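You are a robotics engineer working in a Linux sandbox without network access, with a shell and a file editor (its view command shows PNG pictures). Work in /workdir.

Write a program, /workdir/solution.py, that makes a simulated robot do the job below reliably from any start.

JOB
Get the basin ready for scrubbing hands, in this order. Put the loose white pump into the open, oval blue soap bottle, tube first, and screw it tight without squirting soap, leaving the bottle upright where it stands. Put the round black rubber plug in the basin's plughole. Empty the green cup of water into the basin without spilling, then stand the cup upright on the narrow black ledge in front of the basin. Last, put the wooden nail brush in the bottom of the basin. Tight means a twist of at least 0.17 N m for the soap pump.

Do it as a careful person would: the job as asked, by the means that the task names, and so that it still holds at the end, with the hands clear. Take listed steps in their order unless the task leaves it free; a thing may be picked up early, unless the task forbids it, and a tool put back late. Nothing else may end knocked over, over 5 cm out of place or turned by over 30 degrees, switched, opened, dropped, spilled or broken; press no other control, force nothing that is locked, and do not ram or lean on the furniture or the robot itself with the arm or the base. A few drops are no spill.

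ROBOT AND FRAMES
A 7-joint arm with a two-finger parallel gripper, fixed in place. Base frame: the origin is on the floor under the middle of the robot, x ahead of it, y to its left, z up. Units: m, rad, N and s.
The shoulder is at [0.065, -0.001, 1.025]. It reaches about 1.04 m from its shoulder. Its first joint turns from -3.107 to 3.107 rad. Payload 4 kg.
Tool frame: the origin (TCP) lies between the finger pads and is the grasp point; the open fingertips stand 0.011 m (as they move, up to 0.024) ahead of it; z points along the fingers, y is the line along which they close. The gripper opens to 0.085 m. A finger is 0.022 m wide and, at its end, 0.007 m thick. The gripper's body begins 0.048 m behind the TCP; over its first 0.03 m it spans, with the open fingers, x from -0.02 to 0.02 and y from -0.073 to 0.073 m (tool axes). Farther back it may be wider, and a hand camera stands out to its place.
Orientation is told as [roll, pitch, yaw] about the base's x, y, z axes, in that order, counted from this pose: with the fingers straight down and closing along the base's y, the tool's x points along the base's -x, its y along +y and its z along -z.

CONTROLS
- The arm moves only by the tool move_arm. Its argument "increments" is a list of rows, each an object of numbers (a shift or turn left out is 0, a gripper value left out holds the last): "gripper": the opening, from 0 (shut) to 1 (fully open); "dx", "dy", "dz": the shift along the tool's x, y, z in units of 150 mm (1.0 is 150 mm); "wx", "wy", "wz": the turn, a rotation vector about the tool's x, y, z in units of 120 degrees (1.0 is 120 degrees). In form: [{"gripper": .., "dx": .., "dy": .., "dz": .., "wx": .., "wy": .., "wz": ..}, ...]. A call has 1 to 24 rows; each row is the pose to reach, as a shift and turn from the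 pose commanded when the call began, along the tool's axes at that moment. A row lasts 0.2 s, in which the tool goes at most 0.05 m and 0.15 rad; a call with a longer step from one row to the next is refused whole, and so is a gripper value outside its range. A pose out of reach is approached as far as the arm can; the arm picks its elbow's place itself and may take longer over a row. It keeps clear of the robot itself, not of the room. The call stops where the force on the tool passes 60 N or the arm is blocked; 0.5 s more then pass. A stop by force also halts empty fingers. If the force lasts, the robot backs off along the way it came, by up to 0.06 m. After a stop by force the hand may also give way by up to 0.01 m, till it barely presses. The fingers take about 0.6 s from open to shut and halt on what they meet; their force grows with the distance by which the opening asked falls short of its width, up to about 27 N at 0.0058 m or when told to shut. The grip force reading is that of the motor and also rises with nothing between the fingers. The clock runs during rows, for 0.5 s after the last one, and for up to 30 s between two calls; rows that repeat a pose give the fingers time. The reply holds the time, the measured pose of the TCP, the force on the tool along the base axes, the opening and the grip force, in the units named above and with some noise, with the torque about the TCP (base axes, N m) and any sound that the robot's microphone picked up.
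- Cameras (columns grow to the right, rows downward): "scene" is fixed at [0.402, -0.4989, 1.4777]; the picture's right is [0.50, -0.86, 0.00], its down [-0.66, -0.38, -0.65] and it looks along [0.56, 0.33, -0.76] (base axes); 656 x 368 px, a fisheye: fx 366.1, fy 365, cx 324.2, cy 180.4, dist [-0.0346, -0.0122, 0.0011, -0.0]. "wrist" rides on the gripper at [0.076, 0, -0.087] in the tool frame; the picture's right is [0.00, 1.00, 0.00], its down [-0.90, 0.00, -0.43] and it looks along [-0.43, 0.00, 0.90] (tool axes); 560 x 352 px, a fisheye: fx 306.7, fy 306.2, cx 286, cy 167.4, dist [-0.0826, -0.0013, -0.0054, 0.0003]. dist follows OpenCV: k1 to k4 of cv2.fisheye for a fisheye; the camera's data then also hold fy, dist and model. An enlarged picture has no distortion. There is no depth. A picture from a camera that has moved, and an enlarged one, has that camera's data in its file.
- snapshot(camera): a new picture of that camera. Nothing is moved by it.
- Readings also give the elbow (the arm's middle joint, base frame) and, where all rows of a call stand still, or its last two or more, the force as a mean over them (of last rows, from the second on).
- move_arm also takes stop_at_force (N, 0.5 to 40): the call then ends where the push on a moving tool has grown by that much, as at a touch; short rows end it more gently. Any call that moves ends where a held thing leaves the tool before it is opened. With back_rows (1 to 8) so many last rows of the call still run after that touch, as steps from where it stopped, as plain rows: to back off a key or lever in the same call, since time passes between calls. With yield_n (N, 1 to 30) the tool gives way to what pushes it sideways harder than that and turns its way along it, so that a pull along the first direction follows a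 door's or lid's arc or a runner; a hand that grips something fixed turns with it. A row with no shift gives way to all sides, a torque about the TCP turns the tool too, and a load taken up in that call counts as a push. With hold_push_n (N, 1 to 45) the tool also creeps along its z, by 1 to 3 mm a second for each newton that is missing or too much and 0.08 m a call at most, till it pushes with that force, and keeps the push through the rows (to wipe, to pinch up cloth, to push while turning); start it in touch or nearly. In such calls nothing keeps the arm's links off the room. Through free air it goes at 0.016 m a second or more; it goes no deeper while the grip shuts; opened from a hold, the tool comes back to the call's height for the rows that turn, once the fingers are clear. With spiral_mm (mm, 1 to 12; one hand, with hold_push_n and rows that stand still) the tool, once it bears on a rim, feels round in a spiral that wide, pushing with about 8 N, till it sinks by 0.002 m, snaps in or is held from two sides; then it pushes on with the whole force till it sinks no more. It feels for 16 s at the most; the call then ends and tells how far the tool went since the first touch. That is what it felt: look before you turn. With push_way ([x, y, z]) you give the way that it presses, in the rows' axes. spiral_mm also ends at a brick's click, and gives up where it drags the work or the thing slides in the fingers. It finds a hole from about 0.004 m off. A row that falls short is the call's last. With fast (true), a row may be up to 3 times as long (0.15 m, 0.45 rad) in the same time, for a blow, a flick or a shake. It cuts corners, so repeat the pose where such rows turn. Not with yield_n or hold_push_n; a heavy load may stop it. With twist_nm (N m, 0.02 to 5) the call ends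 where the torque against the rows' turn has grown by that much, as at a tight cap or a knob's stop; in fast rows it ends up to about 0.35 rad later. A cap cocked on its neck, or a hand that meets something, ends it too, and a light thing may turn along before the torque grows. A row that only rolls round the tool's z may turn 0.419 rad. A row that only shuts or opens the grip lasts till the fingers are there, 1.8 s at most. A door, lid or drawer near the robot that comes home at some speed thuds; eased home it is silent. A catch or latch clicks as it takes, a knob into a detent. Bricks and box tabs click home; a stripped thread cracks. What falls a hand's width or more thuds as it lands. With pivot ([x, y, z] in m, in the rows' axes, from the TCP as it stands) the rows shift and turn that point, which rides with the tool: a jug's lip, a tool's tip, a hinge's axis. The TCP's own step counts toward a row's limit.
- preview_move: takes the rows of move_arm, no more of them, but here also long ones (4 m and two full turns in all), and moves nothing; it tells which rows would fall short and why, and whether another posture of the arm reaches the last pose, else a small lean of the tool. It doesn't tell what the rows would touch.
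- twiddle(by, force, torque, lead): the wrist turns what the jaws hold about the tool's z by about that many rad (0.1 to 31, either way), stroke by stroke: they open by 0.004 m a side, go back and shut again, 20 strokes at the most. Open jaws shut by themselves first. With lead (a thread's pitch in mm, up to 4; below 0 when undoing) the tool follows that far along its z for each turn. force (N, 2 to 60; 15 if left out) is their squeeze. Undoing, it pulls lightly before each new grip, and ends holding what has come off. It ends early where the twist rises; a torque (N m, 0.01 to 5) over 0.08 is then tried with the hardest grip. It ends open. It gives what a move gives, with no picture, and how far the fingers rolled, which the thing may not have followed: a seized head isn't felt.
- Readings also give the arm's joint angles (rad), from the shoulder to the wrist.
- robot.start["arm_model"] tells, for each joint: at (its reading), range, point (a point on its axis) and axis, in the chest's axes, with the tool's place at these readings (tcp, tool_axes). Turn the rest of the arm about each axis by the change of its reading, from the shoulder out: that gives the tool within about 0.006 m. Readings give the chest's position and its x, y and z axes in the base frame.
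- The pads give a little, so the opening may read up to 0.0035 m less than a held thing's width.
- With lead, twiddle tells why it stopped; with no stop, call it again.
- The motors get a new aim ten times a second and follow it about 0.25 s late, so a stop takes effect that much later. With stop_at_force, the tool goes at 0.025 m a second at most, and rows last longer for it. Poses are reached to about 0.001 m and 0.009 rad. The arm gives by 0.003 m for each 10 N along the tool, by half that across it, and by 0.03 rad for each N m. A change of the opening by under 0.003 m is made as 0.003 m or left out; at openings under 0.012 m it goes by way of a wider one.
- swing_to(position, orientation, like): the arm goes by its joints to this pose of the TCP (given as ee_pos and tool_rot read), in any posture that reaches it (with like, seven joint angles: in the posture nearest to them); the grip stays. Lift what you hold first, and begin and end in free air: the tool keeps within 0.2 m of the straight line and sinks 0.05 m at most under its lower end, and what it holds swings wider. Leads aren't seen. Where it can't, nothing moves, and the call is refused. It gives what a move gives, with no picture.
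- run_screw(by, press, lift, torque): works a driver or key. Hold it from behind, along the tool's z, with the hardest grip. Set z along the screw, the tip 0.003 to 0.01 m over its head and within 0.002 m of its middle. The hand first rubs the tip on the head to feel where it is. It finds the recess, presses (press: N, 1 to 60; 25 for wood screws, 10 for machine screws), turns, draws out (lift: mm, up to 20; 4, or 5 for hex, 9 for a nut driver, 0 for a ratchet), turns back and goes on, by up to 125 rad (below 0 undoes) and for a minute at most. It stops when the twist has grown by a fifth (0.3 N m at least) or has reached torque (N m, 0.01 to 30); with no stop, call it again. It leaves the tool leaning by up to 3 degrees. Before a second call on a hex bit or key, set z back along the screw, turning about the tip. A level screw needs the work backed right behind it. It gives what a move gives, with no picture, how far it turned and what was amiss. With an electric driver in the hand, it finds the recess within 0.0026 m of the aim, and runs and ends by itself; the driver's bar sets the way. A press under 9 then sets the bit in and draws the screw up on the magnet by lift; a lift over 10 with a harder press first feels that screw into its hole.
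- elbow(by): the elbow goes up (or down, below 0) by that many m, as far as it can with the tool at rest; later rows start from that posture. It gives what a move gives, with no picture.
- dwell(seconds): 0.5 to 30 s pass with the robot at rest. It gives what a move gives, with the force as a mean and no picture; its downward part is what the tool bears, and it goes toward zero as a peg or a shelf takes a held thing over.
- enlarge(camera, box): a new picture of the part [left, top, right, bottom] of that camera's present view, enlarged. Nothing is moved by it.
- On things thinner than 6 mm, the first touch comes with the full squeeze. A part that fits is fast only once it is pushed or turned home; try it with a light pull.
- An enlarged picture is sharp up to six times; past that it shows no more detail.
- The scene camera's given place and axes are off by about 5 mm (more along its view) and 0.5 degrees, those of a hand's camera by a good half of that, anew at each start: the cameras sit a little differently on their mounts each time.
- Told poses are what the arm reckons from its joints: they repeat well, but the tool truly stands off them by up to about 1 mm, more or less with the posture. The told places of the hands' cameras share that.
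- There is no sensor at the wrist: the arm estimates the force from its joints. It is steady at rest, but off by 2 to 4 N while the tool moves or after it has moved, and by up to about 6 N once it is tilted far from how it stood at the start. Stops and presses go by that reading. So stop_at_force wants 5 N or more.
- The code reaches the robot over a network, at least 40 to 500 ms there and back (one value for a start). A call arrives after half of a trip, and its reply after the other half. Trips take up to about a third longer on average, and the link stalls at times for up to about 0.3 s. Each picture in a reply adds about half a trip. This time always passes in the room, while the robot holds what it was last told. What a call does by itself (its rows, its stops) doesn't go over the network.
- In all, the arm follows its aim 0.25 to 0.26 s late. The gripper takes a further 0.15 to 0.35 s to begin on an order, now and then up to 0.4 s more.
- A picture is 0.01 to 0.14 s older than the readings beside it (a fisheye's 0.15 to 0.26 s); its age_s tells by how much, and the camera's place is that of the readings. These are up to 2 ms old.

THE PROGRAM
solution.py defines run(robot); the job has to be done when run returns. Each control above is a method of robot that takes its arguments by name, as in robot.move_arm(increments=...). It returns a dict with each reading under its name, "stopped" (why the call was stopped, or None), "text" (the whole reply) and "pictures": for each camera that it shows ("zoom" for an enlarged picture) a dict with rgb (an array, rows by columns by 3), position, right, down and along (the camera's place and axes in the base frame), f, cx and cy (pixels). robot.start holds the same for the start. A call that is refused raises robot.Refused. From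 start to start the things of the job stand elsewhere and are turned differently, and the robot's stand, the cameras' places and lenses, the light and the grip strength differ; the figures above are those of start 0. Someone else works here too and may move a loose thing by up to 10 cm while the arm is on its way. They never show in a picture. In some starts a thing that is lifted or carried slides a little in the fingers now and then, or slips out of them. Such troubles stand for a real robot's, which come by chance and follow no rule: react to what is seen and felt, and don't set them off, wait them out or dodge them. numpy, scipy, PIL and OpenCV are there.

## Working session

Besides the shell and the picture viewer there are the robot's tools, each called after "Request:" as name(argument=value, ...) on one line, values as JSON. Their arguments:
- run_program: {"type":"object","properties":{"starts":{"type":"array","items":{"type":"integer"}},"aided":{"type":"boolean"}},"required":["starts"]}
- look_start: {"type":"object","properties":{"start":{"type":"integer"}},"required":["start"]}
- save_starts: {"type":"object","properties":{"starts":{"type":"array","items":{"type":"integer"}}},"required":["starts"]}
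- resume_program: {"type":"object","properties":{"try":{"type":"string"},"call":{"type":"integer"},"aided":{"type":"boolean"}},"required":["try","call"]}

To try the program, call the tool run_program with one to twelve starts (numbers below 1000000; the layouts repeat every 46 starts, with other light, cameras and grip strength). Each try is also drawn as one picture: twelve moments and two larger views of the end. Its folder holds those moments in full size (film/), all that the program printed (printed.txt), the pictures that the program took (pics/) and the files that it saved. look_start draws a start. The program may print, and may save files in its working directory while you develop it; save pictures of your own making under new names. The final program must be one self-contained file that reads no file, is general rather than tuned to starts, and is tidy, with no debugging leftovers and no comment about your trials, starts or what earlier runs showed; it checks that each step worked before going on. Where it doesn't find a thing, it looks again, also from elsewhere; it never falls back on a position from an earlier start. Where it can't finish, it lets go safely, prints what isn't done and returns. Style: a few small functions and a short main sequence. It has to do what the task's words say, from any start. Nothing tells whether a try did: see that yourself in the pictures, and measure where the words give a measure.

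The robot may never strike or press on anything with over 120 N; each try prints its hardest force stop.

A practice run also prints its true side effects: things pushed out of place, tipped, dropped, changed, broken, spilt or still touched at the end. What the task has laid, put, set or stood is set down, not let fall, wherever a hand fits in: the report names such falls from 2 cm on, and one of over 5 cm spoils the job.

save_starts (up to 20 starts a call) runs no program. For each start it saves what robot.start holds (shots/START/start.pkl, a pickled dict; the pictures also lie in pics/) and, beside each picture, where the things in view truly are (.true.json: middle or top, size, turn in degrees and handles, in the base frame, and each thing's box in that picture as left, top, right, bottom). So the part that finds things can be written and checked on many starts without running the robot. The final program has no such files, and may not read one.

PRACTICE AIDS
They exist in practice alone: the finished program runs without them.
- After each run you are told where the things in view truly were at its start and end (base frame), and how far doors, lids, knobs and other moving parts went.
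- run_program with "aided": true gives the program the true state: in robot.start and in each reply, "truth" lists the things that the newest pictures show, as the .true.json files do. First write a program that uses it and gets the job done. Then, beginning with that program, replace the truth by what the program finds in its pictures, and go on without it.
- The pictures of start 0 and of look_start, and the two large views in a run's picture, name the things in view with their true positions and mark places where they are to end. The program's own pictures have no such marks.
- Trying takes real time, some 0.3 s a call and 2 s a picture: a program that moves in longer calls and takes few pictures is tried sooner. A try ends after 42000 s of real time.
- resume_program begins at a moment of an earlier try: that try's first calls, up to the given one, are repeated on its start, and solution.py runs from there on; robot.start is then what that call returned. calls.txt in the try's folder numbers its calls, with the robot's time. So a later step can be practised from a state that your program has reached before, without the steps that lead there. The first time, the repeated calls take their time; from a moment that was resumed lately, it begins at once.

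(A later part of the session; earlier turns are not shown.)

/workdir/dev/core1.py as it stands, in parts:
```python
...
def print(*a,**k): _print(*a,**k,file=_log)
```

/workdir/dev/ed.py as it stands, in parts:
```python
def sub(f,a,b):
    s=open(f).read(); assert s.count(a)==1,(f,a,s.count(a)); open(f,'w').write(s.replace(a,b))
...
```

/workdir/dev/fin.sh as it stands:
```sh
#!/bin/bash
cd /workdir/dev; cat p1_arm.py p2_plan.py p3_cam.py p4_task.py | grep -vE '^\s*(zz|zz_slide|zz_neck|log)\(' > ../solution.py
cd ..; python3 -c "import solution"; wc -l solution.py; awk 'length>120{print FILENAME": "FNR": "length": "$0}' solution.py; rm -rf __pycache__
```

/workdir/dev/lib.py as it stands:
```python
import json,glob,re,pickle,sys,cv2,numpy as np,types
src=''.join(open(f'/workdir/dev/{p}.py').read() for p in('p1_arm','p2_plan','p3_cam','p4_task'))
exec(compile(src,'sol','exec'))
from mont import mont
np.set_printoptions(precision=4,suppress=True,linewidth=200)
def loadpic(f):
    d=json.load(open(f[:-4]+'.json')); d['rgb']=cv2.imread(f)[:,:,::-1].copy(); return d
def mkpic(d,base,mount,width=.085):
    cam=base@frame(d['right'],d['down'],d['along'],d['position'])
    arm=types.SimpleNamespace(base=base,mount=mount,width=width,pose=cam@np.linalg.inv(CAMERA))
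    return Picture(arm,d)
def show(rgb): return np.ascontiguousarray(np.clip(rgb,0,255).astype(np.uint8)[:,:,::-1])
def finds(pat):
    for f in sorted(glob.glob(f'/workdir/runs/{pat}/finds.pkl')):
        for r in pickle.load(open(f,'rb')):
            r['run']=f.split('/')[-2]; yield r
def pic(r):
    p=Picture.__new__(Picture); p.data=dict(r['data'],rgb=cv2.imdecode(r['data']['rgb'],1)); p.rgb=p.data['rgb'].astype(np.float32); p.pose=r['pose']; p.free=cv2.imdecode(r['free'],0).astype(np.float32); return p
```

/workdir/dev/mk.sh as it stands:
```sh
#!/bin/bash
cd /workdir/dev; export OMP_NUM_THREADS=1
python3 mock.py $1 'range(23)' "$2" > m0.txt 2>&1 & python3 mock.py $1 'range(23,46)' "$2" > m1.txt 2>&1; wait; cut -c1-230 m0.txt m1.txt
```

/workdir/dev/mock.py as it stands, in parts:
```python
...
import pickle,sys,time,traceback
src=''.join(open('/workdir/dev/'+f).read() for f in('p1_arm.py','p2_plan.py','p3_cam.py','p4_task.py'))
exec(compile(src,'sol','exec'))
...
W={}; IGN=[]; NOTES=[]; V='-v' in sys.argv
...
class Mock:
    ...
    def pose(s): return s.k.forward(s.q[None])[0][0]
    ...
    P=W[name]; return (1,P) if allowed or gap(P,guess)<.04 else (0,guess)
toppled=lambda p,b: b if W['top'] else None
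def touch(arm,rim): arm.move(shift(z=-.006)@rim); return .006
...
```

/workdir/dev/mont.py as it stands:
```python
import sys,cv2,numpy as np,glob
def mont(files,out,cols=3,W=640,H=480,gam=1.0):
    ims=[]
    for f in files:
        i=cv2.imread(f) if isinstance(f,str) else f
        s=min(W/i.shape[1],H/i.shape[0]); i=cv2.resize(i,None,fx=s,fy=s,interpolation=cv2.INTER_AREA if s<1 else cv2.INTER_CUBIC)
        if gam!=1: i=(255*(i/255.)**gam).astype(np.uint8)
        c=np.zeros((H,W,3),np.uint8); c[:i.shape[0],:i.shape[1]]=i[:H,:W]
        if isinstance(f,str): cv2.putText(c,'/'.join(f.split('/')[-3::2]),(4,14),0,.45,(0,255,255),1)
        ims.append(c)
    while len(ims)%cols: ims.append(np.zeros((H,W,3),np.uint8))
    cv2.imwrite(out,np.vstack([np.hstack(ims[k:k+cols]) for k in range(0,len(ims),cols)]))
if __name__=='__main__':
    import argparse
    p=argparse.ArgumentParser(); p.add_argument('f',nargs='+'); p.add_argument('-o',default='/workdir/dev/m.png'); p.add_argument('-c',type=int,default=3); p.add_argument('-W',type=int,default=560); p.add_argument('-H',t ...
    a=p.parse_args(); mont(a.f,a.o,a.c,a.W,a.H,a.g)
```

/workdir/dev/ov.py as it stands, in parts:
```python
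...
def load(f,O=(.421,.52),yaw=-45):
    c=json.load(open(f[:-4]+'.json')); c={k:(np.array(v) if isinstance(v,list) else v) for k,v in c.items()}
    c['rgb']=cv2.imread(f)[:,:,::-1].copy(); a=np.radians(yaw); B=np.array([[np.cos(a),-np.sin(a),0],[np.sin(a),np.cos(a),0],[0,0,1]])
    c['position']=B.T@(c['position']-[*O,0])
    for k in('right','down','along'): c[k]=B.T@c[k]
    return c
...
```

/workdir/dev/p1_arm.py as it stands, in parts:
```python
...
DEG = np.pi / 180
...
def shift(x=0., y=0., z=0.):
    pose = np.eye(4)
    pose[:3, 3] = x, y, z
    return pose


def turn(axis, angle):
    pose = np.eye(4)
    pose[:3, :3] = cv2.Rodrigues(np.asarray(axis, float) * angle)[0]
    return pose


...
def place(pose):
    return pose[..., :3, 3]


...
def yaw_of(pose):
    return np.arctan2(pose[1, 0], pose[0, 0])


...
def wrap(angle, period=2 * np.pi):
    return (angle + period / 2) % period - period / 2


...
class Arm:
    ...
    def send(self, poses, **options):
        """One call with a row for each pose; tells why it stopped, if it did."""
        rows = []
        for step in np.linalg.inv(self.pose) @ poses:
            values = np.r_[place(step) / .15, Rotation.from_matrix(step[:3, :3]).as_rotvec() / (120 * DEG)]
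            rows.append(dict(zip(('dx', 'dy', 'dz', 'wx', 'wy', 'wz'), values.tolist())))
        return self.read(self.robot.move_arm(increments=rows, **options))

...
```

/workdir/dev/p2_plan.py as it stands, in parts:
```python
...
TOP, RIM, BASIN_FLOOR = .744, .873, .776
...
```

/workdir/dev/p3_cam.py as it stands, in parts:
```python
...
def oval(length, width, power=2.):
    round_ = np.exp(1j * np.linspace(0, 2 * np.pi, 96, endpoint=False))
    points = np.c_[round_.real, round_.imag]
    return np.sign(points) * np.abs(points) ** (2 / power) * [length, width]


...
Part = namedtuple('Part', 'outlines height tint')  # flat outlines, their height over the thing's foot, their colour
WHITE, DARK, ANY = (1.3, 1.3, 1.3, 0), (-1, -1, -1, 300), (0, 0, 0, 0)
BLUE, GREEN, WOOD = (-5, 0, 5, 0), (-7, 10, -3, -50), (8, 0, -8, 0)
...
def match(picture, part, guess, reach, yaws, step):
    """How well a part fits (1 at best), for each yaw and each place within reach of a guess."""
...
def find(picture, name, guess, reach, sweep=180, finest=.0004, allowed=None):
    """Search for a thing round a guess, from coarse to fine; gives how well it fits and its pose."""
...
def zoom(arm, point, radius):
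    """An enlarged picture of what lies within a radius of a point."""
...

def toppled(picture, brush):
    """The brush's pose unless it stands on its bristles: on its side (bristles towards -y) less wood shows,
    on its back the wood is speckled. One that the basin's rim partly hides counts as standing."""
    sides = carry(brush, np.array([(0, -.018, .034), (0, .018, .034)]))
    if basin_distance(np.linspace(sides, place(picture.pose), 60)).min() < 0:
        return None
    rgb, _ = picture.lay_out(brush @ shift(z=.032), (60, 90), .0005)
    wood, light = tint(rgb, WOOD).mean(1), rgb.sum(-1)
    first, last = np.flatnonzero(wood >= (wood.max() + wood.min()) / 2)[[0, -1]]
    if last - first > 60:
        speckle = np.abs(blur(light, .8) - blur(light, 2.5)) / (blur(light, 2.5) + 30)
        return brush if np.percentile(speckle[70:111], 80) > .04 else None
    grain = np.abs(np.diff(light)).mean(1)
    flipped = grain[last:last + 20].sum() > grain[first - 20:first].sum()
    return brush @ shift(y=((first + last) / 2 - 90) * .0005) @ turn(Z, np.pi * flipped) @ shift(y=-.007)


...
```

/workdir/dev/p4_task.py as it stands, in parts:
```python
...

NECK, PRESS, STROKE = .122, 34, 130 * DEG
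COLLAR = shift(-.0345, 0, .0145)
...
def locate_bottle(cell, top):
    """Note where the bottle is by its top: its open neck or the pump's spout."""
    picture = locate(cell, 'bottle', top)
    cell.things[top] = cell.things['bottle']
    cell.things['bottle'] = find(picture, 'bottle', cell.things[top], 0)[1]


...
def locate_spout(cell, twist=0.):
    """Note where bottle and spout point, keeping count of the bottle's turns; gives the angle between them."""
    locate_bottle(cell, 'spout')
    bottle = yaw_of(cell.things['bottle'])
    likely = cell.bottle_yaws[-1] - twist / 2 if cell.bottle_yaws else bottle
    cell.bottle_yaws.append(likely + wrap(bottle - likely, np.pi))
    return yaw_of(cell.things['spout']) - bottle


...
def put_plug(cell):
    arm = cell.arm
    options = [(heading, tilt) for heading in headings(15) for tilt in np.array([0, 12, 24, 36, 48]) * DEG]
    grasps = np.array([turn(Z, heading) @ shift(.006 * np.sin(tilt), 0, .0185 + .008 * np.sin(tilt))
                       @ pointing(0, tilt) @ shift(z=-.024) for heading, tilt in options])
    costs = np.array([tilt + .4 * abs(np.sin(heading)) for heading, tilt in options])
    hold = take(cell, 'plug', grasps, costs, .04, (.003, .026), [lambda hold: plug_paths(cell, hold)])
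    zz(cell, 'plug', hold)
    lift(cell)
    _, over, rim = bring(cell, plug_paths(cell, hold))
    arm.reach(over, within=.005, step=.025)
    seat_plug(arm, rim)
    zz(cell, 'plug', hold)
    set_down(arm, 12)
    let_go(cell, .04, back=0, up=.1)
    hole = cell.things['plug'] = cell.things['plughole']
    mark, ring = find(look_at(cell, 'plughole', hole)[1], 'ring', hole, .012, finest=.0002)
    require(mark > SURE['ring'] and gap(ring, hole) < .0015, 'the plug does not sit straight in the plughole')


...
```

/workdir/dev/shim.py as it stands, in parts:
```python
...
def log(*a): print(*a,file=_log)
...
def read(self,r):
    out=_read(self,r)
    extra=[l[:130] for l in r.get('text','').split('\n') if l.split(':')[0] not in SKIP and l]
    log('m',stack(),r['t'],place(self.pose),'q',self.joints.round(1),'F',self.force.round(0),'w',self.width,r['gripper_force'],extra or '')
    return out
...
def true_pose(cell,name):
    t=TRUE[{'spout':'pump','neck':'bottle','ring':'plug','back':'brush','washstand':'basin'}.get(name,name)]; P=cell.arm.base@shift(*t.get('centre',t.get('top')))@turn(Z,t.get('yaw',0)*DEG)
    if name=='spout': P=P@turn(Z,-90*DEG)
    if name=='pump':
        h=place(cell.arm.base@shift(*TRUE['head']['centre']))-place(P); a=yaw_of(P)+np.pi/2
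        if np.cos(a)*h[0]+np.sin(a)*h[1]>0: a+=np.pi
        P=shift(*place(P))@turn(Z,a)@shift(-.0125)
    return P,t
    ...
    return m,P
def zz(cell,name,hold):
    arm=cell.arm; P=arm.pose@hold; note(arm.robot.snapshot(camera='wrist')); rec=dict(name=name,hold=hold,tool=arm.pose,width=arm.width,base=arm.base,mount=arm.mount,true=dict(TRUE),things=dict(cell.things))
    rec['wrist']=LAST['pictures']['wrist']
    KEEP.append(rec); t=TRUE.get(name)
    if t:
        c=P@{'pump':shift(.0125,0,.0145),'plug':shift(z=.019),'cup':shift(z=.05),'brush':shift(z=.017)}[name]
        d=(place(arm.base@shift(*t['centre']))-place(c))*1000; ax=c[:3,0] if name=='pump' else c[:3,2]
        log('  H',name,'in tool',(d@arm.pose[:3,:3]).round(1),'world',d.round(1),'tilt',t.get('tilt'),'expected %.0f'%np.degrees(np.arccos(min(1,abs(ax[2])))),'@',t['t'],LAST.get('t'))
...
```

```bash
cd /workdir/dev && cat > t77.py <<'E'
from lib import *
D=pickle.load(open('bot.pkl','rb'))
yaws=np.arange(0,180,5)*DEG; k=sys.argv[1]
V={'a':(Part([oval(.041,.0293)],.037,ANY),.0006,2),'d':(Part([oval(.041,.0293)],.037,BLUE),.0006,2),'g':(Part([oval(.0415,.0298)],.037,BLUE),.0005,2),'h':(Part([oval(.042,.0303)],.037,BLUE),.0006,2)}
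for kk in k:
    part,step,reach=V[kk]; M=[]; rng=np.random.default_rng(0)
    for d in D:
        p=pic(d['r']); G=shift(*rng.normal(0,[.0005,.0005,.003]))@shift(*place(d['P']))
        M.append(match(p,part,G,np.full(2,reach),yaws,step).max((1,2)))
    M=np.array(M); T=np.array([d['true'] for d in D]); sp=np.array([d['top']=='spout' for d in D])
    for b in(0,10,20,40,80,1000):
        w=np.exp(b*(M-M.max(1,keepdims=True))) if b else M
        e=wrap(np.angle((w*np.exp(2j*yaws)).sum(1))/2-T,np.pi)[sp]/DEG
        print(kk,b,'mean %.1f rms %.1f range %.1f %.1f'%(e.mean(),e.std(),e.min(),e.max()),flush=True)
E
export OMP_NUM_THREADS=1; (python3 t77.py ag > a0.txt 2>&1 & python3 t77.py dh > a1.txt 2>&1; wait); cat a0.txt a1.txt
```

```text
a 0 mean -5.6 rms 4.0 range -15.1 4.3
a 10 mean -1.1 rms 1.5 range -8.6 4.6
a 20 mean -0.8 rms 2.1 range -8.8 6.8
a 40 mean -0.9 rms 2.9 range -10.2 7.9
a 80 mean -0.9 rms 3.4 range -11.6 8.6
a 1000 mean -1.0 rms 3.9 range -11.8 8.8
g 0 mean -3.4 rms 2.7 range -10.4 4.4
g 10 mean -1.3 rms 1.3 range -5.8 2.4
g 20 mean -0.6 rms 1.1 range -4.7 3.1
g 40 mean -0.4 rms 1.6 range -6.5 6.0
g 80 mean -0.4 rms 2.0 range -10.9 6.6
g 1000 mean -0.4 rms 2.4 range -11.8 8.0
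d 0 mean -3.5 rms 2.6 range -10.8 3.6
d 10 mean -1.4 rms 1.2 range -7.1 1.8
d 20 mean -0.8 rms 1.4 range -6.2 5.1
d 40 mean -0.8 rms 2.1 range -6.6 6.8
d 80 mean -0.9 rms 2.8 range -8.0 7.8
d 1000 mean -1.0 rms 3.8 range -11.7 8.7
h 0 mean -4.3 rms 3.1 range -11.9 3.1
h 10 mean -2.0 rms 1.9 range -8.1 3.0
h 20 mean -0.9 rms 1.6 range -6.4 3.1
h 40 mean -0.6 rms 1.9 range -7.6 6.4
h 80 mean -0.5 rms 2.2 range -8.6 8.5
h 1000 mean -0.5 rms 2.6 range -9.0 9.0
```

```bash
cd /workdir/dev && python3 - <<'E'
from ed import *
sub('p3_cam.py','''def toppled(picture, brush):''','''def oval_yaw(picture, axis):
    """How the oval bottle is turned about its known axis: a mean of all yaws, by how well its thin outline fits."""
    yaws = np.arange(0, 180, 5) * DEG
    marks = match(picture, Part([oval(.0415, .0298)], .037, BLUE), axis, np.array([2, 2]), yaws, .0005)
    return np.angle(np.exp(15 * marks.max((1, 2)) + 2j * yaws).sum()) / 2


def toppled(picture, brush):''')
sub('p4_task.py','''    cell.things['bottle'] = find(picture, 'bottle', cell.things[top], 0)[1]
''','''    axis = shift(*place(cell.things[top]))
    cell.things['bottle'] = axis @ turn(Z, oval_yaw(picture, axis))
''')
sub('p4_task.py','NECK, PRESS, STROKE = .122, 34, 130 * DEG','NECK, PRESS, STROKE = .122, 34, 125 * DEG')
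sub('p4_task.py','cell.bottle_yaws[-1] - twist / 2 if','cell.bottle_yaws[-1] - twist * .44 if')
s=open('mock.py').read()
if 'oval_yaw' not in s: open('mock.py','w').write(s.replace("toppled=lambda","oval_yaw=lambda p,a:yaw_of(W['bottle'])\ntoppled=lambda"))
s=open('shim.py').read()
if 'oval_yaw' not in s: open('shim.py','w').write(s.replace("def zz(cell,name,hold):","""_oval=oval_yaw
def oval_yaw(picture,axis):
    y=_oval(picture,axis)
    try: e='%.1f'%(wrap(y-yaw_of(true_pose(CELL[0],'bottle')[0]),np.pi)/DEG)
    except KeyError: e=''
    log('  B yaw %.0f err'%(y/DEG),e); return y
def zz(cell,name,hold):"""))
E
grep -n "def locate_bottle" -A8 p4_task.py; grep -n "def locate_spout" -A9 p4_task.py; python3 - <<'E'
from lib import *
import re
# final-build runs: yaw series from the saved pictures
B={1030:(.421,.591,-45),1032:(.521,-.421,-135),1033:(.457,.556,-45),1038:(.457,.556,-45),1040:(.421,.52,-45),1041:(.492,.591,-45)}
for s,(x,y,a) in B.items():
    base=np.linalg.inv(shift(x,y)@turn(Z,a*DEG)); out=[]
    for f in sorted(glob.glob(f'/workdir/runs/085_start{s}/pics/*zoom.png')):
        d=loadpic(f); p=mkpic(d,base,np.eye(4)); c=place(p.pose)
        if np.hypot(c[0]-.013,c[1]+.25)>.04 or p.pose[2,2]>-.9 or c[2]<1.0: continue
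        m,P=find(p,'spout',shift(c[0],c[1],TOP),.03,finest=.0002)
        if m>.45: b=oval_yaw(p,shift(*place(P))); out.append('%.0f(%.0f)'%(b/DEG,wrap(yaw_of(P)-b,np.pi)/DEG))
    print(s,*out)
E
```

```text
167:def locate_bottle(cell, top):
168-    """Note where the bottle is by its top: its open neck or the pump's spout."""
169-    picture = locate(cell, 'bottle', top)
170-    cell.things[top] = cell.things['bottle']
171-    axis = shift(*place(cell.things[top]))
172-    cell.things['bottle'] = axis @ turn(Z, oval_yaw(picture, axis))
173-
174-
175-def pump_paths(cell, hold):
279:def locate_spout(cell, twist=0.):
280-    """Note where bottle and spout point, keeping count of the bottle's turns; gives the angle between them."""
281-    locate_bottle(cell, 'spout')
282-    bottle = yaw_of(cell.things['bottle'])
283-    likely = cell.bottle_yaws[-1] - twist * .44 if cell.bottle_yaws else bottle
284-    cell.bottle_yaws.append(likely + wrap(bottle - likely, np.pi))
285-    return yaw_of(cell.things['spout']) - bottle
286-
287-
288-def twist_head(cell, angle, force):
1030 -8(-56) -7(-6) -9(46) -10(-82) -10(-33) 66(-54) -8(-55)
1032 -8(-58) -5(-10) -6(41) -7(-86) -6(-37) 65(-56) -7(-59)
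1033 -5(-60) -5(-9) -5(41) -6(-88) -5(-38) 69(-60) -5(-59)
1038 -8(83) -11(-43) -11(6) -10(56) -13(-70) 66(83) -4(85)
1040 -7(-59) -6(-9) -78(13) -78(12) -78(63) -78(-67) -78(-16) 16(-59) -32(-61)
1041 -7(-29) -5(20) -10(76) -17(-48) -23(9) 67(-28) -5(-28)
```

```bash
cd /workdir/dev && python3 - <<'E'
from lib import *
B={1032:(.521,-.421,-135),1038:(.457,.556,-45)}; ims=[]
for s,(x,y,a) in B.items():
    base=np.linalg.inv(shift(x,y)@turn(Z,a*DEG)); k=0
    for f in sorted(glob.glob(f'/workdir/runs/085_start{s}/pics/*zoom.png'))[8:]:
        d=loadpic(f); p=mkpic(d,base,np.eye(4)); c=place(p.pose)
        if np.hypot(c[0]-.003,c[1]+.006)>.02: continue
        m,H=find(p,'plughole',shift(.003,-.006,.772),.02,finest=.0002); mr,R=find(p,'ring',H,.012,finest=.0002)
        print(s,f[-12:-9],'%.2f %.2f'%(m,mr),(place(R)-place(H))*1000,'%.0f'%(yaw_of(R)/DEG))
        ims.append(cv2.resize(show(255*(p.rgb/255)**.7)[110:450,110:450],(240,240)))
row1=np.hstack((ims+[ims[0]*0]*6)[:6])
fs=sorted(glob.glob('/workdir/runs/085_start1030/pics/*zoom.png')); print([f[-12:-9] for f in fs][:40])
z=[cv2.resize(cv2.imread(f),(240,240)) for f in fs[6:13]+fs[20:21]+fs[25:26]]
cv2.imwrite('o.png',np.vstack([row1,np.hstack(z[:6]),np.hstack(z[6:]+[z[0]*0]*3)]))
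E
```

```text
1032 247 0.58 0.58 [-0.3958 -1.5833  0.    ] -45
1032 272 0.60 0.54 [-0.9534 -1.5672  0.    ] -45
1032 341 0.56 0.60 [ 0.6753 -1.4232  0.    ] -54
1038 255 0.58 0.41 [-0.0086 -2.8531  0.    ] -18
1038 277 0.58 0.35 [-2.5632 -3.5013  0.    ] -15
1038 308 0.51 0.57 [0.4396 0.1194 0.    ] -36
['008', '013', '018', '024', '037', '043', '055', '056', '064', '065', '070', '076', '081', '086', '091', '096', '101', '106', '111', '116', '121', '126', '130', '135', '140', '144', '165', '169', '181', '182', '188', '189', '194', '198', '203', '207', '213', '233', '251', '272']
```

View /workdir/dev/o.png

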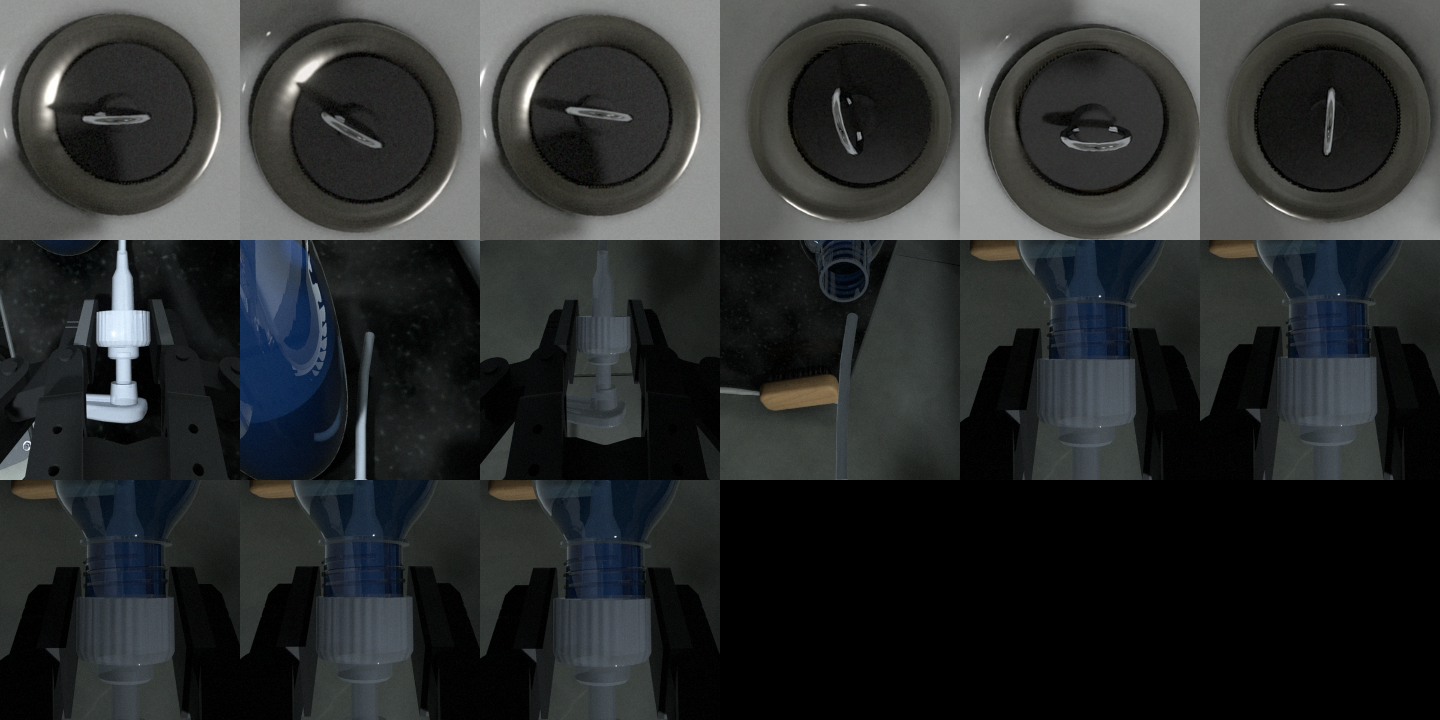

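```bash
cd /workdir/dev && sed -i "s/gap(ring, hole) < .0015/gap(ring, hole) < .002/" p4_task.py && ./mk.sh 2 '[0]' && ./fin.sh && cp ../solution.py final_086.py
```

```text
0 of 23 time 139
0 of 23 time 139
1204 solution.py
```

Request:
run_program(starts=[1042,1043,1044,1045,1046,1047,1048,1049,1050,1051,1052,1053])

```text
start 1042: the program ran to its end; ended at 634 s after 338 calls; force stops 0; side effects: none; picture: runs/086_start1042/film.png
truly, at the start (base frame, m): blue soap bottle middle [0.289, 0.37, 0.805], turned -51.0 degrees; rubber basin plug middle [0.443, 0.28, 0.763], turned -34.0 degrees; plughole top [0.454, 0.55, 0.772], turned -45.0 degrees; plastic cup middle [0.666, 0.198, 0.794], turned -57.0 degrees; white basin middle [0.457, 0.556, 0.808], turned -45.0 degrees; basin ledge top [0.284, 0.383, 0.744], turned -45.0 degrees; nail brush middle [0.215, 0.448, 0.761], turned 108.0 degrees; basin top [0.457, 0.556, 0.78], turned -45.0 degrees
truly, at the end (base frame, m): blue soap bottle middle [0.285, 0.371, 0.805], turned -48.0 degrees; rubber basin plug middle [0.453, 0.548, 0.793], turned -93.0 degrees; plughole top [0.454, 0.55, 0.772], turned -45.0 degrees; plastic cup middle [0.4, 0.264, 0.794], turned 3.0 degrees; white basin middle [0.457, 0.556, 0.808], turned -45.0 degrees; basin ledge top [0.284, 0.383, 0.744], turned -45.0 degrees; nail brush middle [0.407, 0.569, 0.797], turned 106.0 degrees; basin top [0.457, 0.556, 0.78], turned -45.0 degrees; soap pump head middle [0.279, 0.366, 0.895], slid to -0.0 (shut 0.0, open 0.011); soap pump middle [0.285, 0.371, 0.813], turned -52.0 degrees; tap knob middle [0.532, 0.626, 1.034], turned to 0.0 degrees (shut 0.0, open 90.0)
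truly, parts that move: tap knob turns from 0 (shut) to 90 (open) degrees: 0 at the start, 0 to 0 on the way, 0 at the end; soap pump head slides from 0 (shut) to 11 (open) mm: -0 at the start, -0 to 0.7 on the way, -0 at the end; spare pump head slides from 0 (shut) to 11 (open) mm: -0 at the start, -0 to -0 on the way, -0 at the end; lotion pump head slides from 0 (shut) to 11 (open) mm: -0 at the start, -0 to -0 on the way, -0 at the end

start 1043: the program ran to its end; ended at 619 s after 314 calls; force stops 0; side effects: none; picture: runs/086_start1043/film.png
truly, at the start (base frame, m): blue soap bottle middle [0.289, 0.37, 0.805], turned -51.0 degrees; rubber basin plug middle [0.445, 0.261, 0.763], turned 162.0 degrees; plughole top [0.454, 0.55, 0.772], turned -45.0 degrees; plastic cup middle [0.363, -0.008, 0.794], turned 43.0 degrees; white basin middle [0.457, 0.556, 0.808], turned -45.0 degrees; basin ledge top [0.284, 0.383, 0.744], turned -45.0 degrees; nail brush middle [0.154, 0.586, 0.761], turned 58.0 degrees; basin top [0.457, 0.556, 0.78], turned -45.0 degrees; soap pump middle [0.335, 0.356, 0.758], turned 26.0 degrees
truly, at the end (base frame, m): blue soap bottle middle [0.289, 0.376, 0.805], turned -51.0 degrees; rubber basin plug middle [0.454, 0.55, 0.791], turned 118.0 degrees; plughole top [0.454, 0.55, 0.772], turned -45.0 degrees; plastic cup middle [0.382, 0.288, 0.794], turned -107.0 degrees; white basin middle [0.457, 0.556, 0.808], turned -45.0 degrees; basin ledge top [0.284, 0.383, 0.744], turned -45.0 degrees; nail brush middle [0.414, 0.598, 0.797], turned 15.0 degrees; basin top [0.457, 0.556, 0.78], turned -45.0 degrees; soap pump head middle [0.286, 0.367, 0.895], slid to -0.0 (shut 0.0, open 0.011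); soap pump middle [0.289, 0.376, 0.813], turned -20.0 degrees; tap knob middle [0.532, 0.626, 1.034], turned to 0.0 degrees (shut 0.0, open 90.0)
truly, parts that move: tap knob turns from 0 (shut) to 90 (open) degrees: 0 at the start, 0 to 0 on the way, 0 at the end; soap pump head slides from 0 (shut) to 11 (open) mm: -0 at the start, -0 to 0.6 on the way, -0 at the end; spare pump head slides from 0 (shut) to 11 (open) mm: -0 at the start, -0 to -0 on the way, -0 at the end

start 1044: the program ran to its end; ended at 500 s after 278 calls; force stops 0; side effects: none; picture: runs/086_start1044/film.png
truly, at the start (base frame, m): blue soap bottle middle [0.324, 0.335, 0.805], turned -51.0 degrees; rubber basin plug middle [0.503, 0.175, 0.763], turned 122.0 degrees; plughole top [0.49, 0.514, 0.772], turned -45.0 degrees; plastic cup middle [0.581, 0.032, 0.794], turned 172.0 degrees; white basin middle [0.492, 0.521, 0.808], turned -45.0 degrees; basin ledge top [0.319, 0.348, 0.744], turned -45.0 degrees; nail brush middle [0.186, 0.451, 0.761], turned -36.0 degrees; basin top [0.492, 0.521, 0.78], turned -45.0 degrees; soap pump middle [0.37, 0.321, 0.758], turned 26.0 degrees
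truly, at the end (base frame, m): blue soap bottle middle [0.329, 0.332, 0.805], turned -54.0 degrees; rubber basin plug middle [0.49, 0.514, 0.791], turned 101.0 degrees; plughole top [0.49, 0.514, 0.772], turned -45.0 degrees; plastic cup middle [0.463, 0.204, 0.794], turned -23.0 degrees; white basin middle [0.492, 0.521, 0.808], turned -45.0 degrees; basin ledge top [0.319, 0.348, 0.744], turned -45.0 degrees; nail brush middle [0.432, 0.546, 0.798], turned -110.0 degrees; basin top [0.492, 0.521, 0.78], turned -45.0 degrees; soap pump head middle [0.326, 0.324, 0.895], slid to -0.0 (shut 0.0, open 0.011); soap pump middle [0.329, 0.332, 0.813], turned -22.0 degrees; tap knob middle [0.568, 0.591, 1.034], turned to 0.0 degrees (shut 0.0, open 90.0)
truly, parts that move: tap knob turns from 0 (shut) to 90 (open) degrees: 0 at the start, 0 to 0 on the way, 0 at the end; soap pump head slides from 0 (shut) to 11 (open) mm: -0 at the start, -0 to 0.7 on the way, -0 at the end; spare pump head slides from 0 (shut) to 11 (open) mm: -0 at the start, -0 to -0 on the way, -0 at the end

start 1045: the program ran to its end; ended at 591 s after 268 calls; force stops 0; side effects: none; picture: runs/086_start1045/film.png
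truly, at the start (base frame, m): blue soap bottle middle [0.218, 0.37, 0.805], turned -51.0 degrees; rubber basin plug middle [0.385, 0.207, 0.763], turned -138.0 degrees; plughole top [0.384, 0.549, 0.772], turned -45.0 degrees; plastic cup middle [0.436, 0.049, 0.794], turned 91.0 degrees; white basin middle [0.386, 0.556, 0.808], turned -45.0 degrees; nail brush middle [0.085, 0.495, 0.761], turned -176.0 degrees; basin top [0.386, 0.556, 0.78], turned -45.0 degrees; soap pump middle [0.264, 0.356, 0.758], turned 26.0 degrees; soap pump head middle [0.293, 0.278, 0.755], slid to -0.0 (shut 0.0, open 0.011); tap knob middle [0.462, 0.626, 1.034], turned to 0.0 degrees (shut 0.0, open 90.0)
truly, at the end (base frame, m): blue soap bottle middle [0.226, 0.367, 0.805], turned -54.0 degrees; rubber basin plug middle [0.384, 0.55, 0.791], turned -1.0 degrees; plughole top [0.384, 0.549, 0.772], turned -45.0 degrees; plastic cup middle [0.334, 0.263, 0.794], turned 120.0 degrees; white basin middle [0.386, 0.556, 0.808], turned -45.0 degrees; nail brush middle [0.325, 0.581, 0.798], turned 70.0 degrees; basin top [0.386, 0.556, 0.78], turned -45.0 degrees; soap pump head middle [0.22, 0.361, 0.895], slid to -0.0 (shut 0.0, open 0.011); soap pump middle [0.226, 0.367, 0.813], turned -42.0 degrees; tap knob middle [0.462, 0.626, 1.034], turned to 0.0 degrees (shut 0.0, open 90.0)
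truly, parts that move: soap pump head slides from 0 (shut) to 11 (open) mm: -0 at the start, -0 to 0.7 on the way, -0 at the end; tap knob turns from 0 (shut) to 90 (open) degrees: 0 at the start, 0 to 0 on the way, 0 at the end; spare pump head slides from 0 (shut) to 11 (open) mm: -0 at the start, -0 to -0 on the way, -0 at the end

start 1046: the program ran to its end; ended at 617 s after 304 calls; force stops 0; side effects: none; picture: runs/086_start1046/film.png
truly, at the start (base frame, m): blue soap bottle middle [0.254, 0.405, 0.805], turned -51.0 degrees; rubber basin plug middle [0.442, 0.267, 0.763], turned 111.0 degrees; plughole top [0.419, 0.585, 0.772], turned -45.0 degrees; plastic cup middle [0.636, 0.072, 0.794], turned 141.0 degrees; white basin middle [0.421, 0.591, 0.808], turned -45.0 degrees; basin ledge top [0.249, 0.419, 0.744], turned -45.0 degrees; nail brush middle [0.124, 0.586, 0.761], turned 177.0 degrees; basin top [0.421, 0.591, 0.78], turned -45.0 degrees; spare pump head middle [0.688, -0.021, 0.895], slid to -0.0 (shut 0.0, open 0.011)
truly, at the end (base frame, m): blue soap bottle middle [0.263, 0.416, 0.805], turned -54.0 degrees; rubber basin plug middle [0.419, 0.585, 0.791], turned 101.0 degrees; plughole top [0.419, 0.585, 0.772], turned -45.0 degrees; plastic cup middle [0.394, 0.277, 0.794], turned -54.0 degrees; white basin middle [0.421, 0.591, 0.808], turned -45.0 degrees; nail brush middle [0.448, 0.536, 0.798], turned 12.0 degrees; basin top [0.421, 0.591, 0.78], turned -45.0 degrees; soap pump head middle [0.26, 0.407, 0.895], slid to -0.0 (shut 0.0, open 0.011); soap pump middle [0.263, 0.416, 0.813], turned -22.0 degrees; tap knob middle [0.497, 0.661, 1.034], turned to 0.0 degrees (shut 0.0, open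 90.0)
truly, parts that move: spare pump head slides from 0 (shut) to 11 (open) mm: -0 at the start, -0 to -0 on the way, -0 at the end; tap knob turns from 0 (shut) to 90 (open) degrees: 0 at the start, 0 to 0 on the way, 0 at the end; soap pump head slides from 0 (shut) to 11 (open) mm: -0 at the start, -0 to 0.8 on the way, -0 at the end; lotion pump head slides from 0 (shut) to 11 (open) mm: -0 at the start, -0 to -0 on the way, -0 at the end

start 1047: the program ran to its end; ended at 500 s after 277 calls; force stops 0; side effects: none; picture: runs/086_start1047/film.png
truly, at the start (base frame, m): blue soap bottle middle [0.324, 0.335, 0.805], turned -51.0 degrees; rubber basin plug middle [0.475, 0.246, 0.763], turned 140.0 degrees; plughole top [0.49, 0.514, 0.772], turned -45.0 degrees; plastic cup middle [0.684, -0.012, 0.794], turned 78.0 degrees; white basin middle [0.492, 0.521, 0.808], turned -45.0 degrees; basin ledge top [0.319, 0.348, 0.744], turned -45.0 degrees; nail brush middle [0.236, 0.485, 0.761], turned -156.0 degrees; basin top [0.492, 0.521, 0.78], turned -45.0 degrees; soap pump middle [0.37, 0.321, 0.758], turned 26.0 degrees
truly, at the end (base frame, m): blue soap bottle middle [0.324, 0.324, 0.805], turned -51.0 degrees; rubber basin plug middle [0.49, 0.514, 0.791], turned 100.0 degrees; plughole top [0.49, 0.514, 0.772], turned -45.0 degrees; plastic cup middle [0.465, 0.203, 0.794], turned -131.0 degrees; white basin middle [0.492, 0.521, 0.808], turned -45.0 degrees; nail brush middle [0.548, 0.486, 0.798], turned -116.0 degrees; basin top [0.492, 0.521, 0.78], turned -45.0 degrees; soap pump head middle [0.317, 0.32, 0.895], slid to -0.0 (shut 0.0, open 0.011); soap pump middle [0.324, 0.324, 0.813], turned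 -60.0 degrees; tap knob middle [0.568, 0.591, 1.034], turned to 0.0 degrees (shut 0.0, open 90.0)
truly, parts that move: tap knob turns from 0 (shut) to 90 (open) degrees: 0 at the start, 0 to 0 on the way, 0 at the end; soap pump head slides from 0 (shut) to 11 (open) mm: -0 at the start, -0 to 0.7 on the way, -0 at the end; spare pump head slides from 0 (shut) to 11 (open) mm: -0 at the start, -0 to -0 on the way, -0 at the end

start 1048: the program ran to its end; ended at 565 s after 305 calls; force stops 0; side effects: none; picture: runs/086_start1048/film.png
truly, at the start (base frame, m): blue soap bottle middle [0.254, 0.335, 0.805], turned -51.0 degrees; rubber basin plug middle [0.378, 0.181, 0.763], turned 159.0 degrees; plughole top [0.419, 0.514, 0.772], turned -45.0 degrees; plastic cup middle [0.41, 0.006, 0.794], turned 26.0 degrees; white basin middle [0.421, 0.521, 0.808], turned -45.0 degrees; basin ledge top [0.249, 0.348, 0.744], turned -45.0 degrees; nail brush middle [0.149, 0.428, 0.761], turned 117.0 degrees; basin top [0.421, 0.521, 0.78], turned -45.0 degrees; spare pump head middle [0.688, -0.092, 0.895], slid to -0.0 (shut 0.0, open 0.011); spare pump middle [0.693, -0.085, 0.813], turned -37.0 degrees; soap pump head middle [0.328, 0.243, 0.755], slid to -0.0 (shut 0.0, open 0.011); soap pump middle [0.299, 0.32, 0.758], turned 26.0 degrees; clear spare bottle middle [0.693, -0.085, 0.805], turned -37.0 degrees
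truly, at the end (base frame, m): blue soap bottle middle [0.254, 0.342, 0.805], turned -50.0 degrees; rubber basin plug middle [0.419, 0.514, 0.791], turned -173.0 degrees; plughole top [0.419, 0.514, 0.772], turned -45.0 degrees; plastic cup middle [0.369, 0.229, 0.794], turned -117.0 degrees; white basin middle [0.421, 0.521, 0.808], turned -45.0 degrees; basin ledge top [0.249, 0.348, 0.744], turned -45.0 degrees; nail brush middle [0.468, 0.467, 0.798], turned 48.0 degrees; basin top [0.421, 0.521, 0.78], turned -45.0 degrees; soap pump head middle [0.251, 0.334, 0.895], slid to -0.0 (shut 0.0, open 0.011); soap pump middle [0.254, 0.342, 0.813], turned -22.0 degrees; tap knob middle [0.497, 0.591, 1.034], turned to 0.0 degrees (shut 0.0, open 90.0)
truly, parts that move: spare pump head slides from 0 (shut) to 11 (open) mm: -0 at the start, -0 to -0 on the way, -0 at the end; soap pump head slides from 0 (shut) to 11 (open) mm: -0 at the start, -0 to 0.7 on the way, -0 at the end; tap knob turns from 0 (shut) to 90 (open) degrees: 0 at the start, 0 to 0 on the way, 0 at the end

start 1049: the program ran to its end; ended at 597 s after 317 calls; force stops 0; side effects: none; picture: runs/086_start1049/film.png
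truly, at the start (base frame, m): blue soap bottle middle [0.218, 0.37, 0.805], turned -51.0 degrees; rubber basin plug middle [0.361, 0.197, 0.763], turned 99.0 degrees; plughole top [0.384, 0.55, 0.772], turned -45.0 degrees; plastic cup middle [0.569, 0.118, 0.794], turned 6.0 degrees; white basin middle [0.386, 0.556, 0.808], turned -45.0 degrees; basin ledge top [0.213, 0.383, 0.744], turned -45.0 degrees; nail brush middle [0.054, 0.525, 0.761], turned 77.0 degrees; basin top [0.386, 0.556, 0.78], turned -45.0 degrees
truly, at the end (base frame, m): blue soap bottle middle [0.215, 0.375, 0.805], turned -52.0 degrees; rubber basin plug middle [0.384, 0.55, 0.791], turned 87.0 degrees; plughole top [0.384, 0.55, 0.772], turned -45.0 degrees; plastic cup middle [0.348, 0.252, 0.794], turned 171.0 degrees; white basin middle [0.386, 0.556, 0.808], turned -45.0 degrees; basin ledge top [0.213, 0.383, 0.744], turned -45.0 degrees; nail brush middle [0.327, 0.567, 0.798], turned 99.0 degrees; basin top [0.386, 0.556, 0.78], turned -45.0 degrees; soap pump head middle [0.21, 0.368, 0.895], slid to -0.0 (shut 0.0, open 0.011); soap pump middle [0.215, 0.375, 0.813], turned -39.0 degrees; tap knob middle [0.461, 0.626, 1.034], turned to 0.0 degrees (shut 0.0, open 90.0)
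truly, parts that move: tap knob turns from 0 (shut) to 90 (open) degrees: 0 at the start, 0 to 0 on the way, 0 at the end; soap pump head slides from 0 (shut) to 11 (open) mm: -0 at the start, -0 to 0.7 on the way, -0 at the end; spare pump head slides from 0 (shut) to 11 (open) mm: -0 at the start, -0 to -0 on the way, -0 at the end; lotion pump head slides from 0 (shut) to 11 (open) mm: -0 at the start, -0 to -0 on the way, -0 at the end
insert_pump: the pump has slid too far in the fingers

start 1050: the program ran to its end; ended at 507 s after 286 calls; force stops 0; side effects: none; picture: runs/086_start1050/film.png
truly, at the start (base frame, m): blue soap bottle middle [0.289, 0.37, 0.805], turned -51.0 degrees; rubber basin plug middle [0.423, 0.246, 0.763], turned 78.0 degrees; plughole top [0.454, 0.55, 0.772], turned -45.0 degrees; plastic cup middle [0.49, 0.123, 0.794], turned 55.0 degrees; white basin middle [0.457, 0.556, 0.808], turned -45.0 degrees; basin ledge top [0.284, 0.383, 0.744], turned -45.0 degrees; nail brush middle [0.206, 0.425, 0.761], turned -131.0 degrees; basin top [0.457, 0.556, 0.78], turned -45.0 degrees; soap pump head middle [0.364, 0.278, 0.755], slid to -0.0 (shut 0.0, open 0.011); soap pump middle [0.335, 0.356, 0.758], turned 26.0 degrees; tap knob middle [0.532, 0.626, 1.034], turned to 0.0 degrees (shut 0.0, open 90.0)
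truly, at the end (base frame, m): blue soap bottle middle [0.29, 0.368, 0.805], turned -55.0 degrees; rubber basin plug middle [0.454, 0.55, 0.791], turned 101.0 degrees; plughole top [0.454, 0.55, 0.772], turned -45.0 degrees; plastic cup middle [0.4, 0.262, 0.794], turned 91.0 degrees; white basin middle [0.457, 0.556, 0.808], turned -45.0 degrees; nail brush middle [0.486, 0.497, 0.798], turned -175.0 degrees; basin top [0.457, 0.556, 0.78], turned -45.0 degrees; soap pump head middle [0.287, 0.36, 0.895], slid to -0.0 (shut 0.0, open 0.011); soap pump middle [0.29, 0.368, 0.813], turned -22.0 degrees; tap knob middle [0.532, 0.626, 1.034], turned to 0.0 degrees (shut 0.0, open 90.0)
truly, parts that move: soap pump head slides from 0 (shut) to 11 (open) mm: -0 at the start, -0 to 0.6 on the way, -0 at the end; tap knob turns from 0 (shut) to 90 (open) degrees: 0 at the start, 0 to 0 on the way, 0 at the end; spare pump head slides from 0 (shut) to 11 (open) mm: -0 at the start, -0 to -0 on the way, -0 at the end
put_plug: what was gripped is not lifted

start 1051: the program ran to its end; ended at 577 s after 320 calls; force stops 0; side effects: none; picture: runs/086_start1051/film.png
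truly, at the start (base frame, m): blue soap bottle middle [0.36, 0.37, 0.805], turned -51.0 degrees; rubber basin plug middle [0.517, 0.266, 0.763], turned 40.0 degrees; plughole top [0.525, 0.55, 0.772], turned -45.0 degrees; plastic cup middle [0.496, -0.025, 0.794], turned 46.0 degrees; white basin middle [0.527, 0.556, 0.808], turned -45.0 degrees; nail brush middle [0.227, 0.542, 0.761], turned -79.0 degrees; basin top [0.527, 0.556, 0.78], turned -45.0 degrees; soap pump head middle [0.434, 0.278, 0.755], slid to -0.0 (shut 0.0, open 0.011)
truly, at the end (base frame, m): blue soap bottle middle [0.366, 0.375, 0.805], turned -50.0 degrees; rubber basin plug middle [0.525, 0.55, 0.791], turned 83.0 degrees; plughole top [0.525, 0.55, 0.772], turned -45.0 degrees; plastic cup middle [0.477, 0.262, 0.794], turned 56.0 degrees; white basin middle [0.527, 0.556, 0.808], turned -45.0 degrees; nail brush middle [0.46, 0.587, 0.798], turned -115.0 degrees; basin top [0.527, 0.556, 0.78], turned -45.0 degrees; soap pump head middle [0.364, 0.383, 0.895], slid to -0.0 (shut 0.0, open 0.011); soap pump middle [0.366, 0.375, 0.813], turned -171.0 degrees; tap knob middle [0.603, 0.626, 1.034], turned to 0.0 degrees (shut 0.0, open 90.0)
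truly, parts that move: soap pump head slides from 0 (shut) to 11 (open) mm: -0 at the start, -0 to 0.8 on the way, -0 at the end; tap knob turns from 0 (shut) to 90 (open) degrees: 0 at the start, 0 to 0 on the way, 0 at the end; spare pump head slides from 0 (shut) to 11 (open) mm: -0 at the start, -0 to -0 on the way, -0 at the end
insert_pump: the pump has slid too far in the fingers

start 1052: the program ran to its end; ended at 513 s after 270 calls; force stops 0; side effects: none; picture: runs/086_start1052/film.png
truly, at the start (base frame, m): blue soap bottle middle [0.289, 0.37, 0.805], turned -51.0 degrees; rubber basin plug middle [0.481, 0.234, 0.763], turned -17.0 degrees; plughole top [0.454, 0.55, 0.772], turned -45.0 degrees; plastic cup middle [0.422, 0.091, 0.794], turned -55.0 degrees; white basin middle [0.457, 0.556, 0.808], turned -45.0 degrees; basin ledge top [0.284, 0.383, 0.744], turned -45.0 degrees; nail brush middle [0.202, 0.521, 0.761], turned -61.0 degrees; basin top [0.457, 0.556, 0.78], turned -45.0 degrees
truly, at the end (base frame, m): blue soap bottle middle [0.291, 0.363, 0.805], turned -54.0 degrees; rubber basin plug middle [0.454, 0.55, 0.791], turned -62.0 degrees; plughole top [0.454, 0.55, 0.772], turned -45.0 degrees; plastic cup middle [0.385, 0.28, 0.794], turned -51.0 degrees; white basin middle [0.457, 0.556, 0.808], turned -45.0 degrees; basin ledge top [0.284, 0.383, 0.744], turned -45.0 degrees; nail brush middle [0.483, 0.499, 0.798], turned -166.0 degrees; basin top [0.457, 0.556, 0.78], turned -45.0 degrees; soap pump head middle [0.288, 0.355, 0.895], slid to -0.0 (shut 0.0, open 0.011); soap pump middle [0.291, 0.363, 0.813], turned -22.0 degrees; tap knob middle [0.532, 0.626, 1.034], turned to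 0.0 degrees (shut 0.0, open 90.0)
truly, parts that move: tap knob turns from 0 (shut) to 90 (open) degrees: 0 at the start, 0 to 0 on the way, 0 at the end; soap pump head slides from 0 (shut) to 11 (open) mm: -0 at the start, -0 to 0.6 on the way, -0 at the end; spare pump head slides from 0 (shut) to 11 (open) mm: -0 at the start, -0 to -0 on the way, -0 at the end

start 1053: the program ran to its end; ended at 657 s after 310 calls; force stops 0; side effects: none; picture: runs/086_start1053/film.png
truly, at the start (base frame, m): blue soap bottle middle [0.254, 0.405, 0.805], turned -51.0 degrees; rubber basin plug middle [0.431, 0.29, 0.763], turned -73.0 degrees; plughole top [0.419, 0.585, 0.772], turned -45.0 degrees; plastic cup middle [0.534, -0.057, 0.794], turned -149.0 degrees; white basin middle [0.421, 0.591, 0.808], turned -45.0 degrees; basin ledge top [0.249, 0.419, 0.744], turned -45.0 degrees; nail brush middle [0.144, 0.58, 0.761], turned -70.0 degrees; basin top [0.421, 0.591, 0.78], turned -45.0 degrees; soap pump middle [0.3, 0.391, 0.758], turned 26.0 degrees; soap pump head middle [0.328, 0.314, 0.755], slid to -0.0 (shut 0.0, open 0.011)
truly, at the end (base frame, m): blue soap bottle middle [0.26, 0.414, 0.805], turned -49.0 degrees; rubber basin plug middle [0.419, 0.585, 0.791], turned -79.0 degrees; plughole top [0.419, 0.585, 0.772], turned -45.0 degrees; plastic cup middle [0.371, 0.299, 0.794], turned 76.0 degrees; white basin middle [0.421, 0.591, 0.808], turned -45.0 degrees; basin ledge top [0.249, 0.419, 0.744], turned -45.0 degrees; nail brush middle [0.466, 0.55, 0.797], turned -172.0 degrees; basin top [0.421, 0.591, 0.78], turned -45.0 degrees; soap pump head middle [0.257, 0.406, 0.895], slid to -0.0 (shut 0.0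, open 0.011); soap pump middle [0.26, 0.414, 0.813], turned -22.0 degrees; tap knob middle [0.497, 0.661, 1.034], turned to 0.0 degrees (shut 0.0, open 90.0)
truly, parts that move: soap pump head slides from 0 (shut) to 11 (open) mm: -0 at the start, -0 to 0.7 on the way, -0 at the end; tap knob turns from 0 (shut) to 90 (open) degrees: 0 at the start, 0 to 0 on the way, 0 at the end; spare pump head slides from 0 (shut) to 11 (open) mm: -0 at the start, -0 to -0 on the way, -0 at the end
```

```bash
cd /workdir/dev && cat > t78.py <<'E'
from lib import *
base=np.linalg.inv(shift(.457,.556)@turn(Z,-45*DEG)); ims=[]
for f in sorted(glob.glob('/workdir/runs/086_start1042/pics/*zoom.png')):
    d=loadpic(f); p=mkpic(d,base,np.eye(4)); c=place(p.pose)
    if np.hypot(c[0]-.003,c[1]+.006)>.09 or c[2]>1.05 or int(f[-12:-9])<100: continue
    m,H=find(p,'plughole',shift(.003,-.006,.772),.02,finest=.0002); mr,R=find(p,'ring',H,.012,finest=.0002); mp,P=find(p,'plug',shift(z=-.004)@H,.008,finest=.0002)
    print(f[-12:-9],c,'%.2f %.2f %.2f'%(m,mr,mp),(place(R)-place(H))*1000,(place(P)-place(H))*1000)
    ims.append(cv2.resize(show(255*(p.rgb/255)**.7),(420,420)))
e=cv2.imread(sorted(glob.glob('/workdir/runs/086_start1042/film/*'))[-1]); ims=ims[:2]+[cv2.resize(e,(int(e.shape[1]*420/e.shape[0]),420))]
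cv2.imwrite('o.png',np.hstack(ims))
E
python3 t78.py; awk 'NR>190 && NR<=275' ../runs/086_start1042/calls.txt | tr '\n' ';' | sed 's/ s / /g; s/move_arm/m/g'
```

```text
302 [ 0.0002 -0.0076  0.9827] 0.58 0.59 0.42 [ 2.4913 -0.1601  0.    ] [ 0.     -6.7667 -4.    ]
376 [-0.0479 -0.0548  1.0255] 0.41 0.44 0.42 [-0.3958  1.5833  0.    ] [ 1.45   -6.7667 -4.    ]
379 [-0.0458 -0.0269  1.0257] 0.67 0.50 0.41 [0.     1.5833 0.    ] [-1.45    3.3833 -4.    ]
191 387.4 m;192 388.8 m;193 390.1 m;194 391.6 m;195 392.8 m;196 392.9 enlarge;197 396.4 m;198 398.1 m;199 398.2 snapshot;200 401.4 m;201 404.3 swing_to;202 406.0 m;203 406.1 enlarge;204 407.6 m;205 408.9 m;206 409.0 snapshot;207 412.2 m;208 412.3 snapshot;209 414.2 m;210 414.4 snapshot;211 416.3 m;212 417.7 m;213 420.2 m;214 423.0 m;215 424.4 m;216 425.9 m;217 428.1 m;218 429.0 m;219 431.0 m;220 432.6 m;221 433.4 m;222 435.6 m;223 436.4 m;224 438.5 m;225 439.3 m;226 441.4 m;227 442.3 m;228 444.5 m;229 445.4 m;230 447.4 m;231 448.5 m;232 450.6 m;233 451.5 m;234 452.3 m;235 454.8 m;236 455.6 m;237 457.7 m;238 458.6 m;239 460.7 m;240 461.5 m;241 463.7 m;242 464.5 m;243 466.6 m;244 467.4 m;245 469.8 m;246 470.7 m;247 472.9 m;248 473.9 m;249 475.2 m;250 476.0 m;251 478.2 m;252 479.1 m;253 479.9 m;254 482.3 m;255 484.7 m;256 486.2 m;257 487.4 m;258 489.1 m;259 490.3 m;260 491.5 swing_to;261 492.9 m;262 493.1 enlarge;263 497.8 swing_to;264 499.5 m;265 499.6 snapshot;266 502.9 m;267 504.5 m;268 504.6 enlarge;269 506.3 m;270 512.0 swing_to;271 513.0 m;272 513.9 m;273 514.0 snapshot;274 517.2 m;275 517.3 snapshot;
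```

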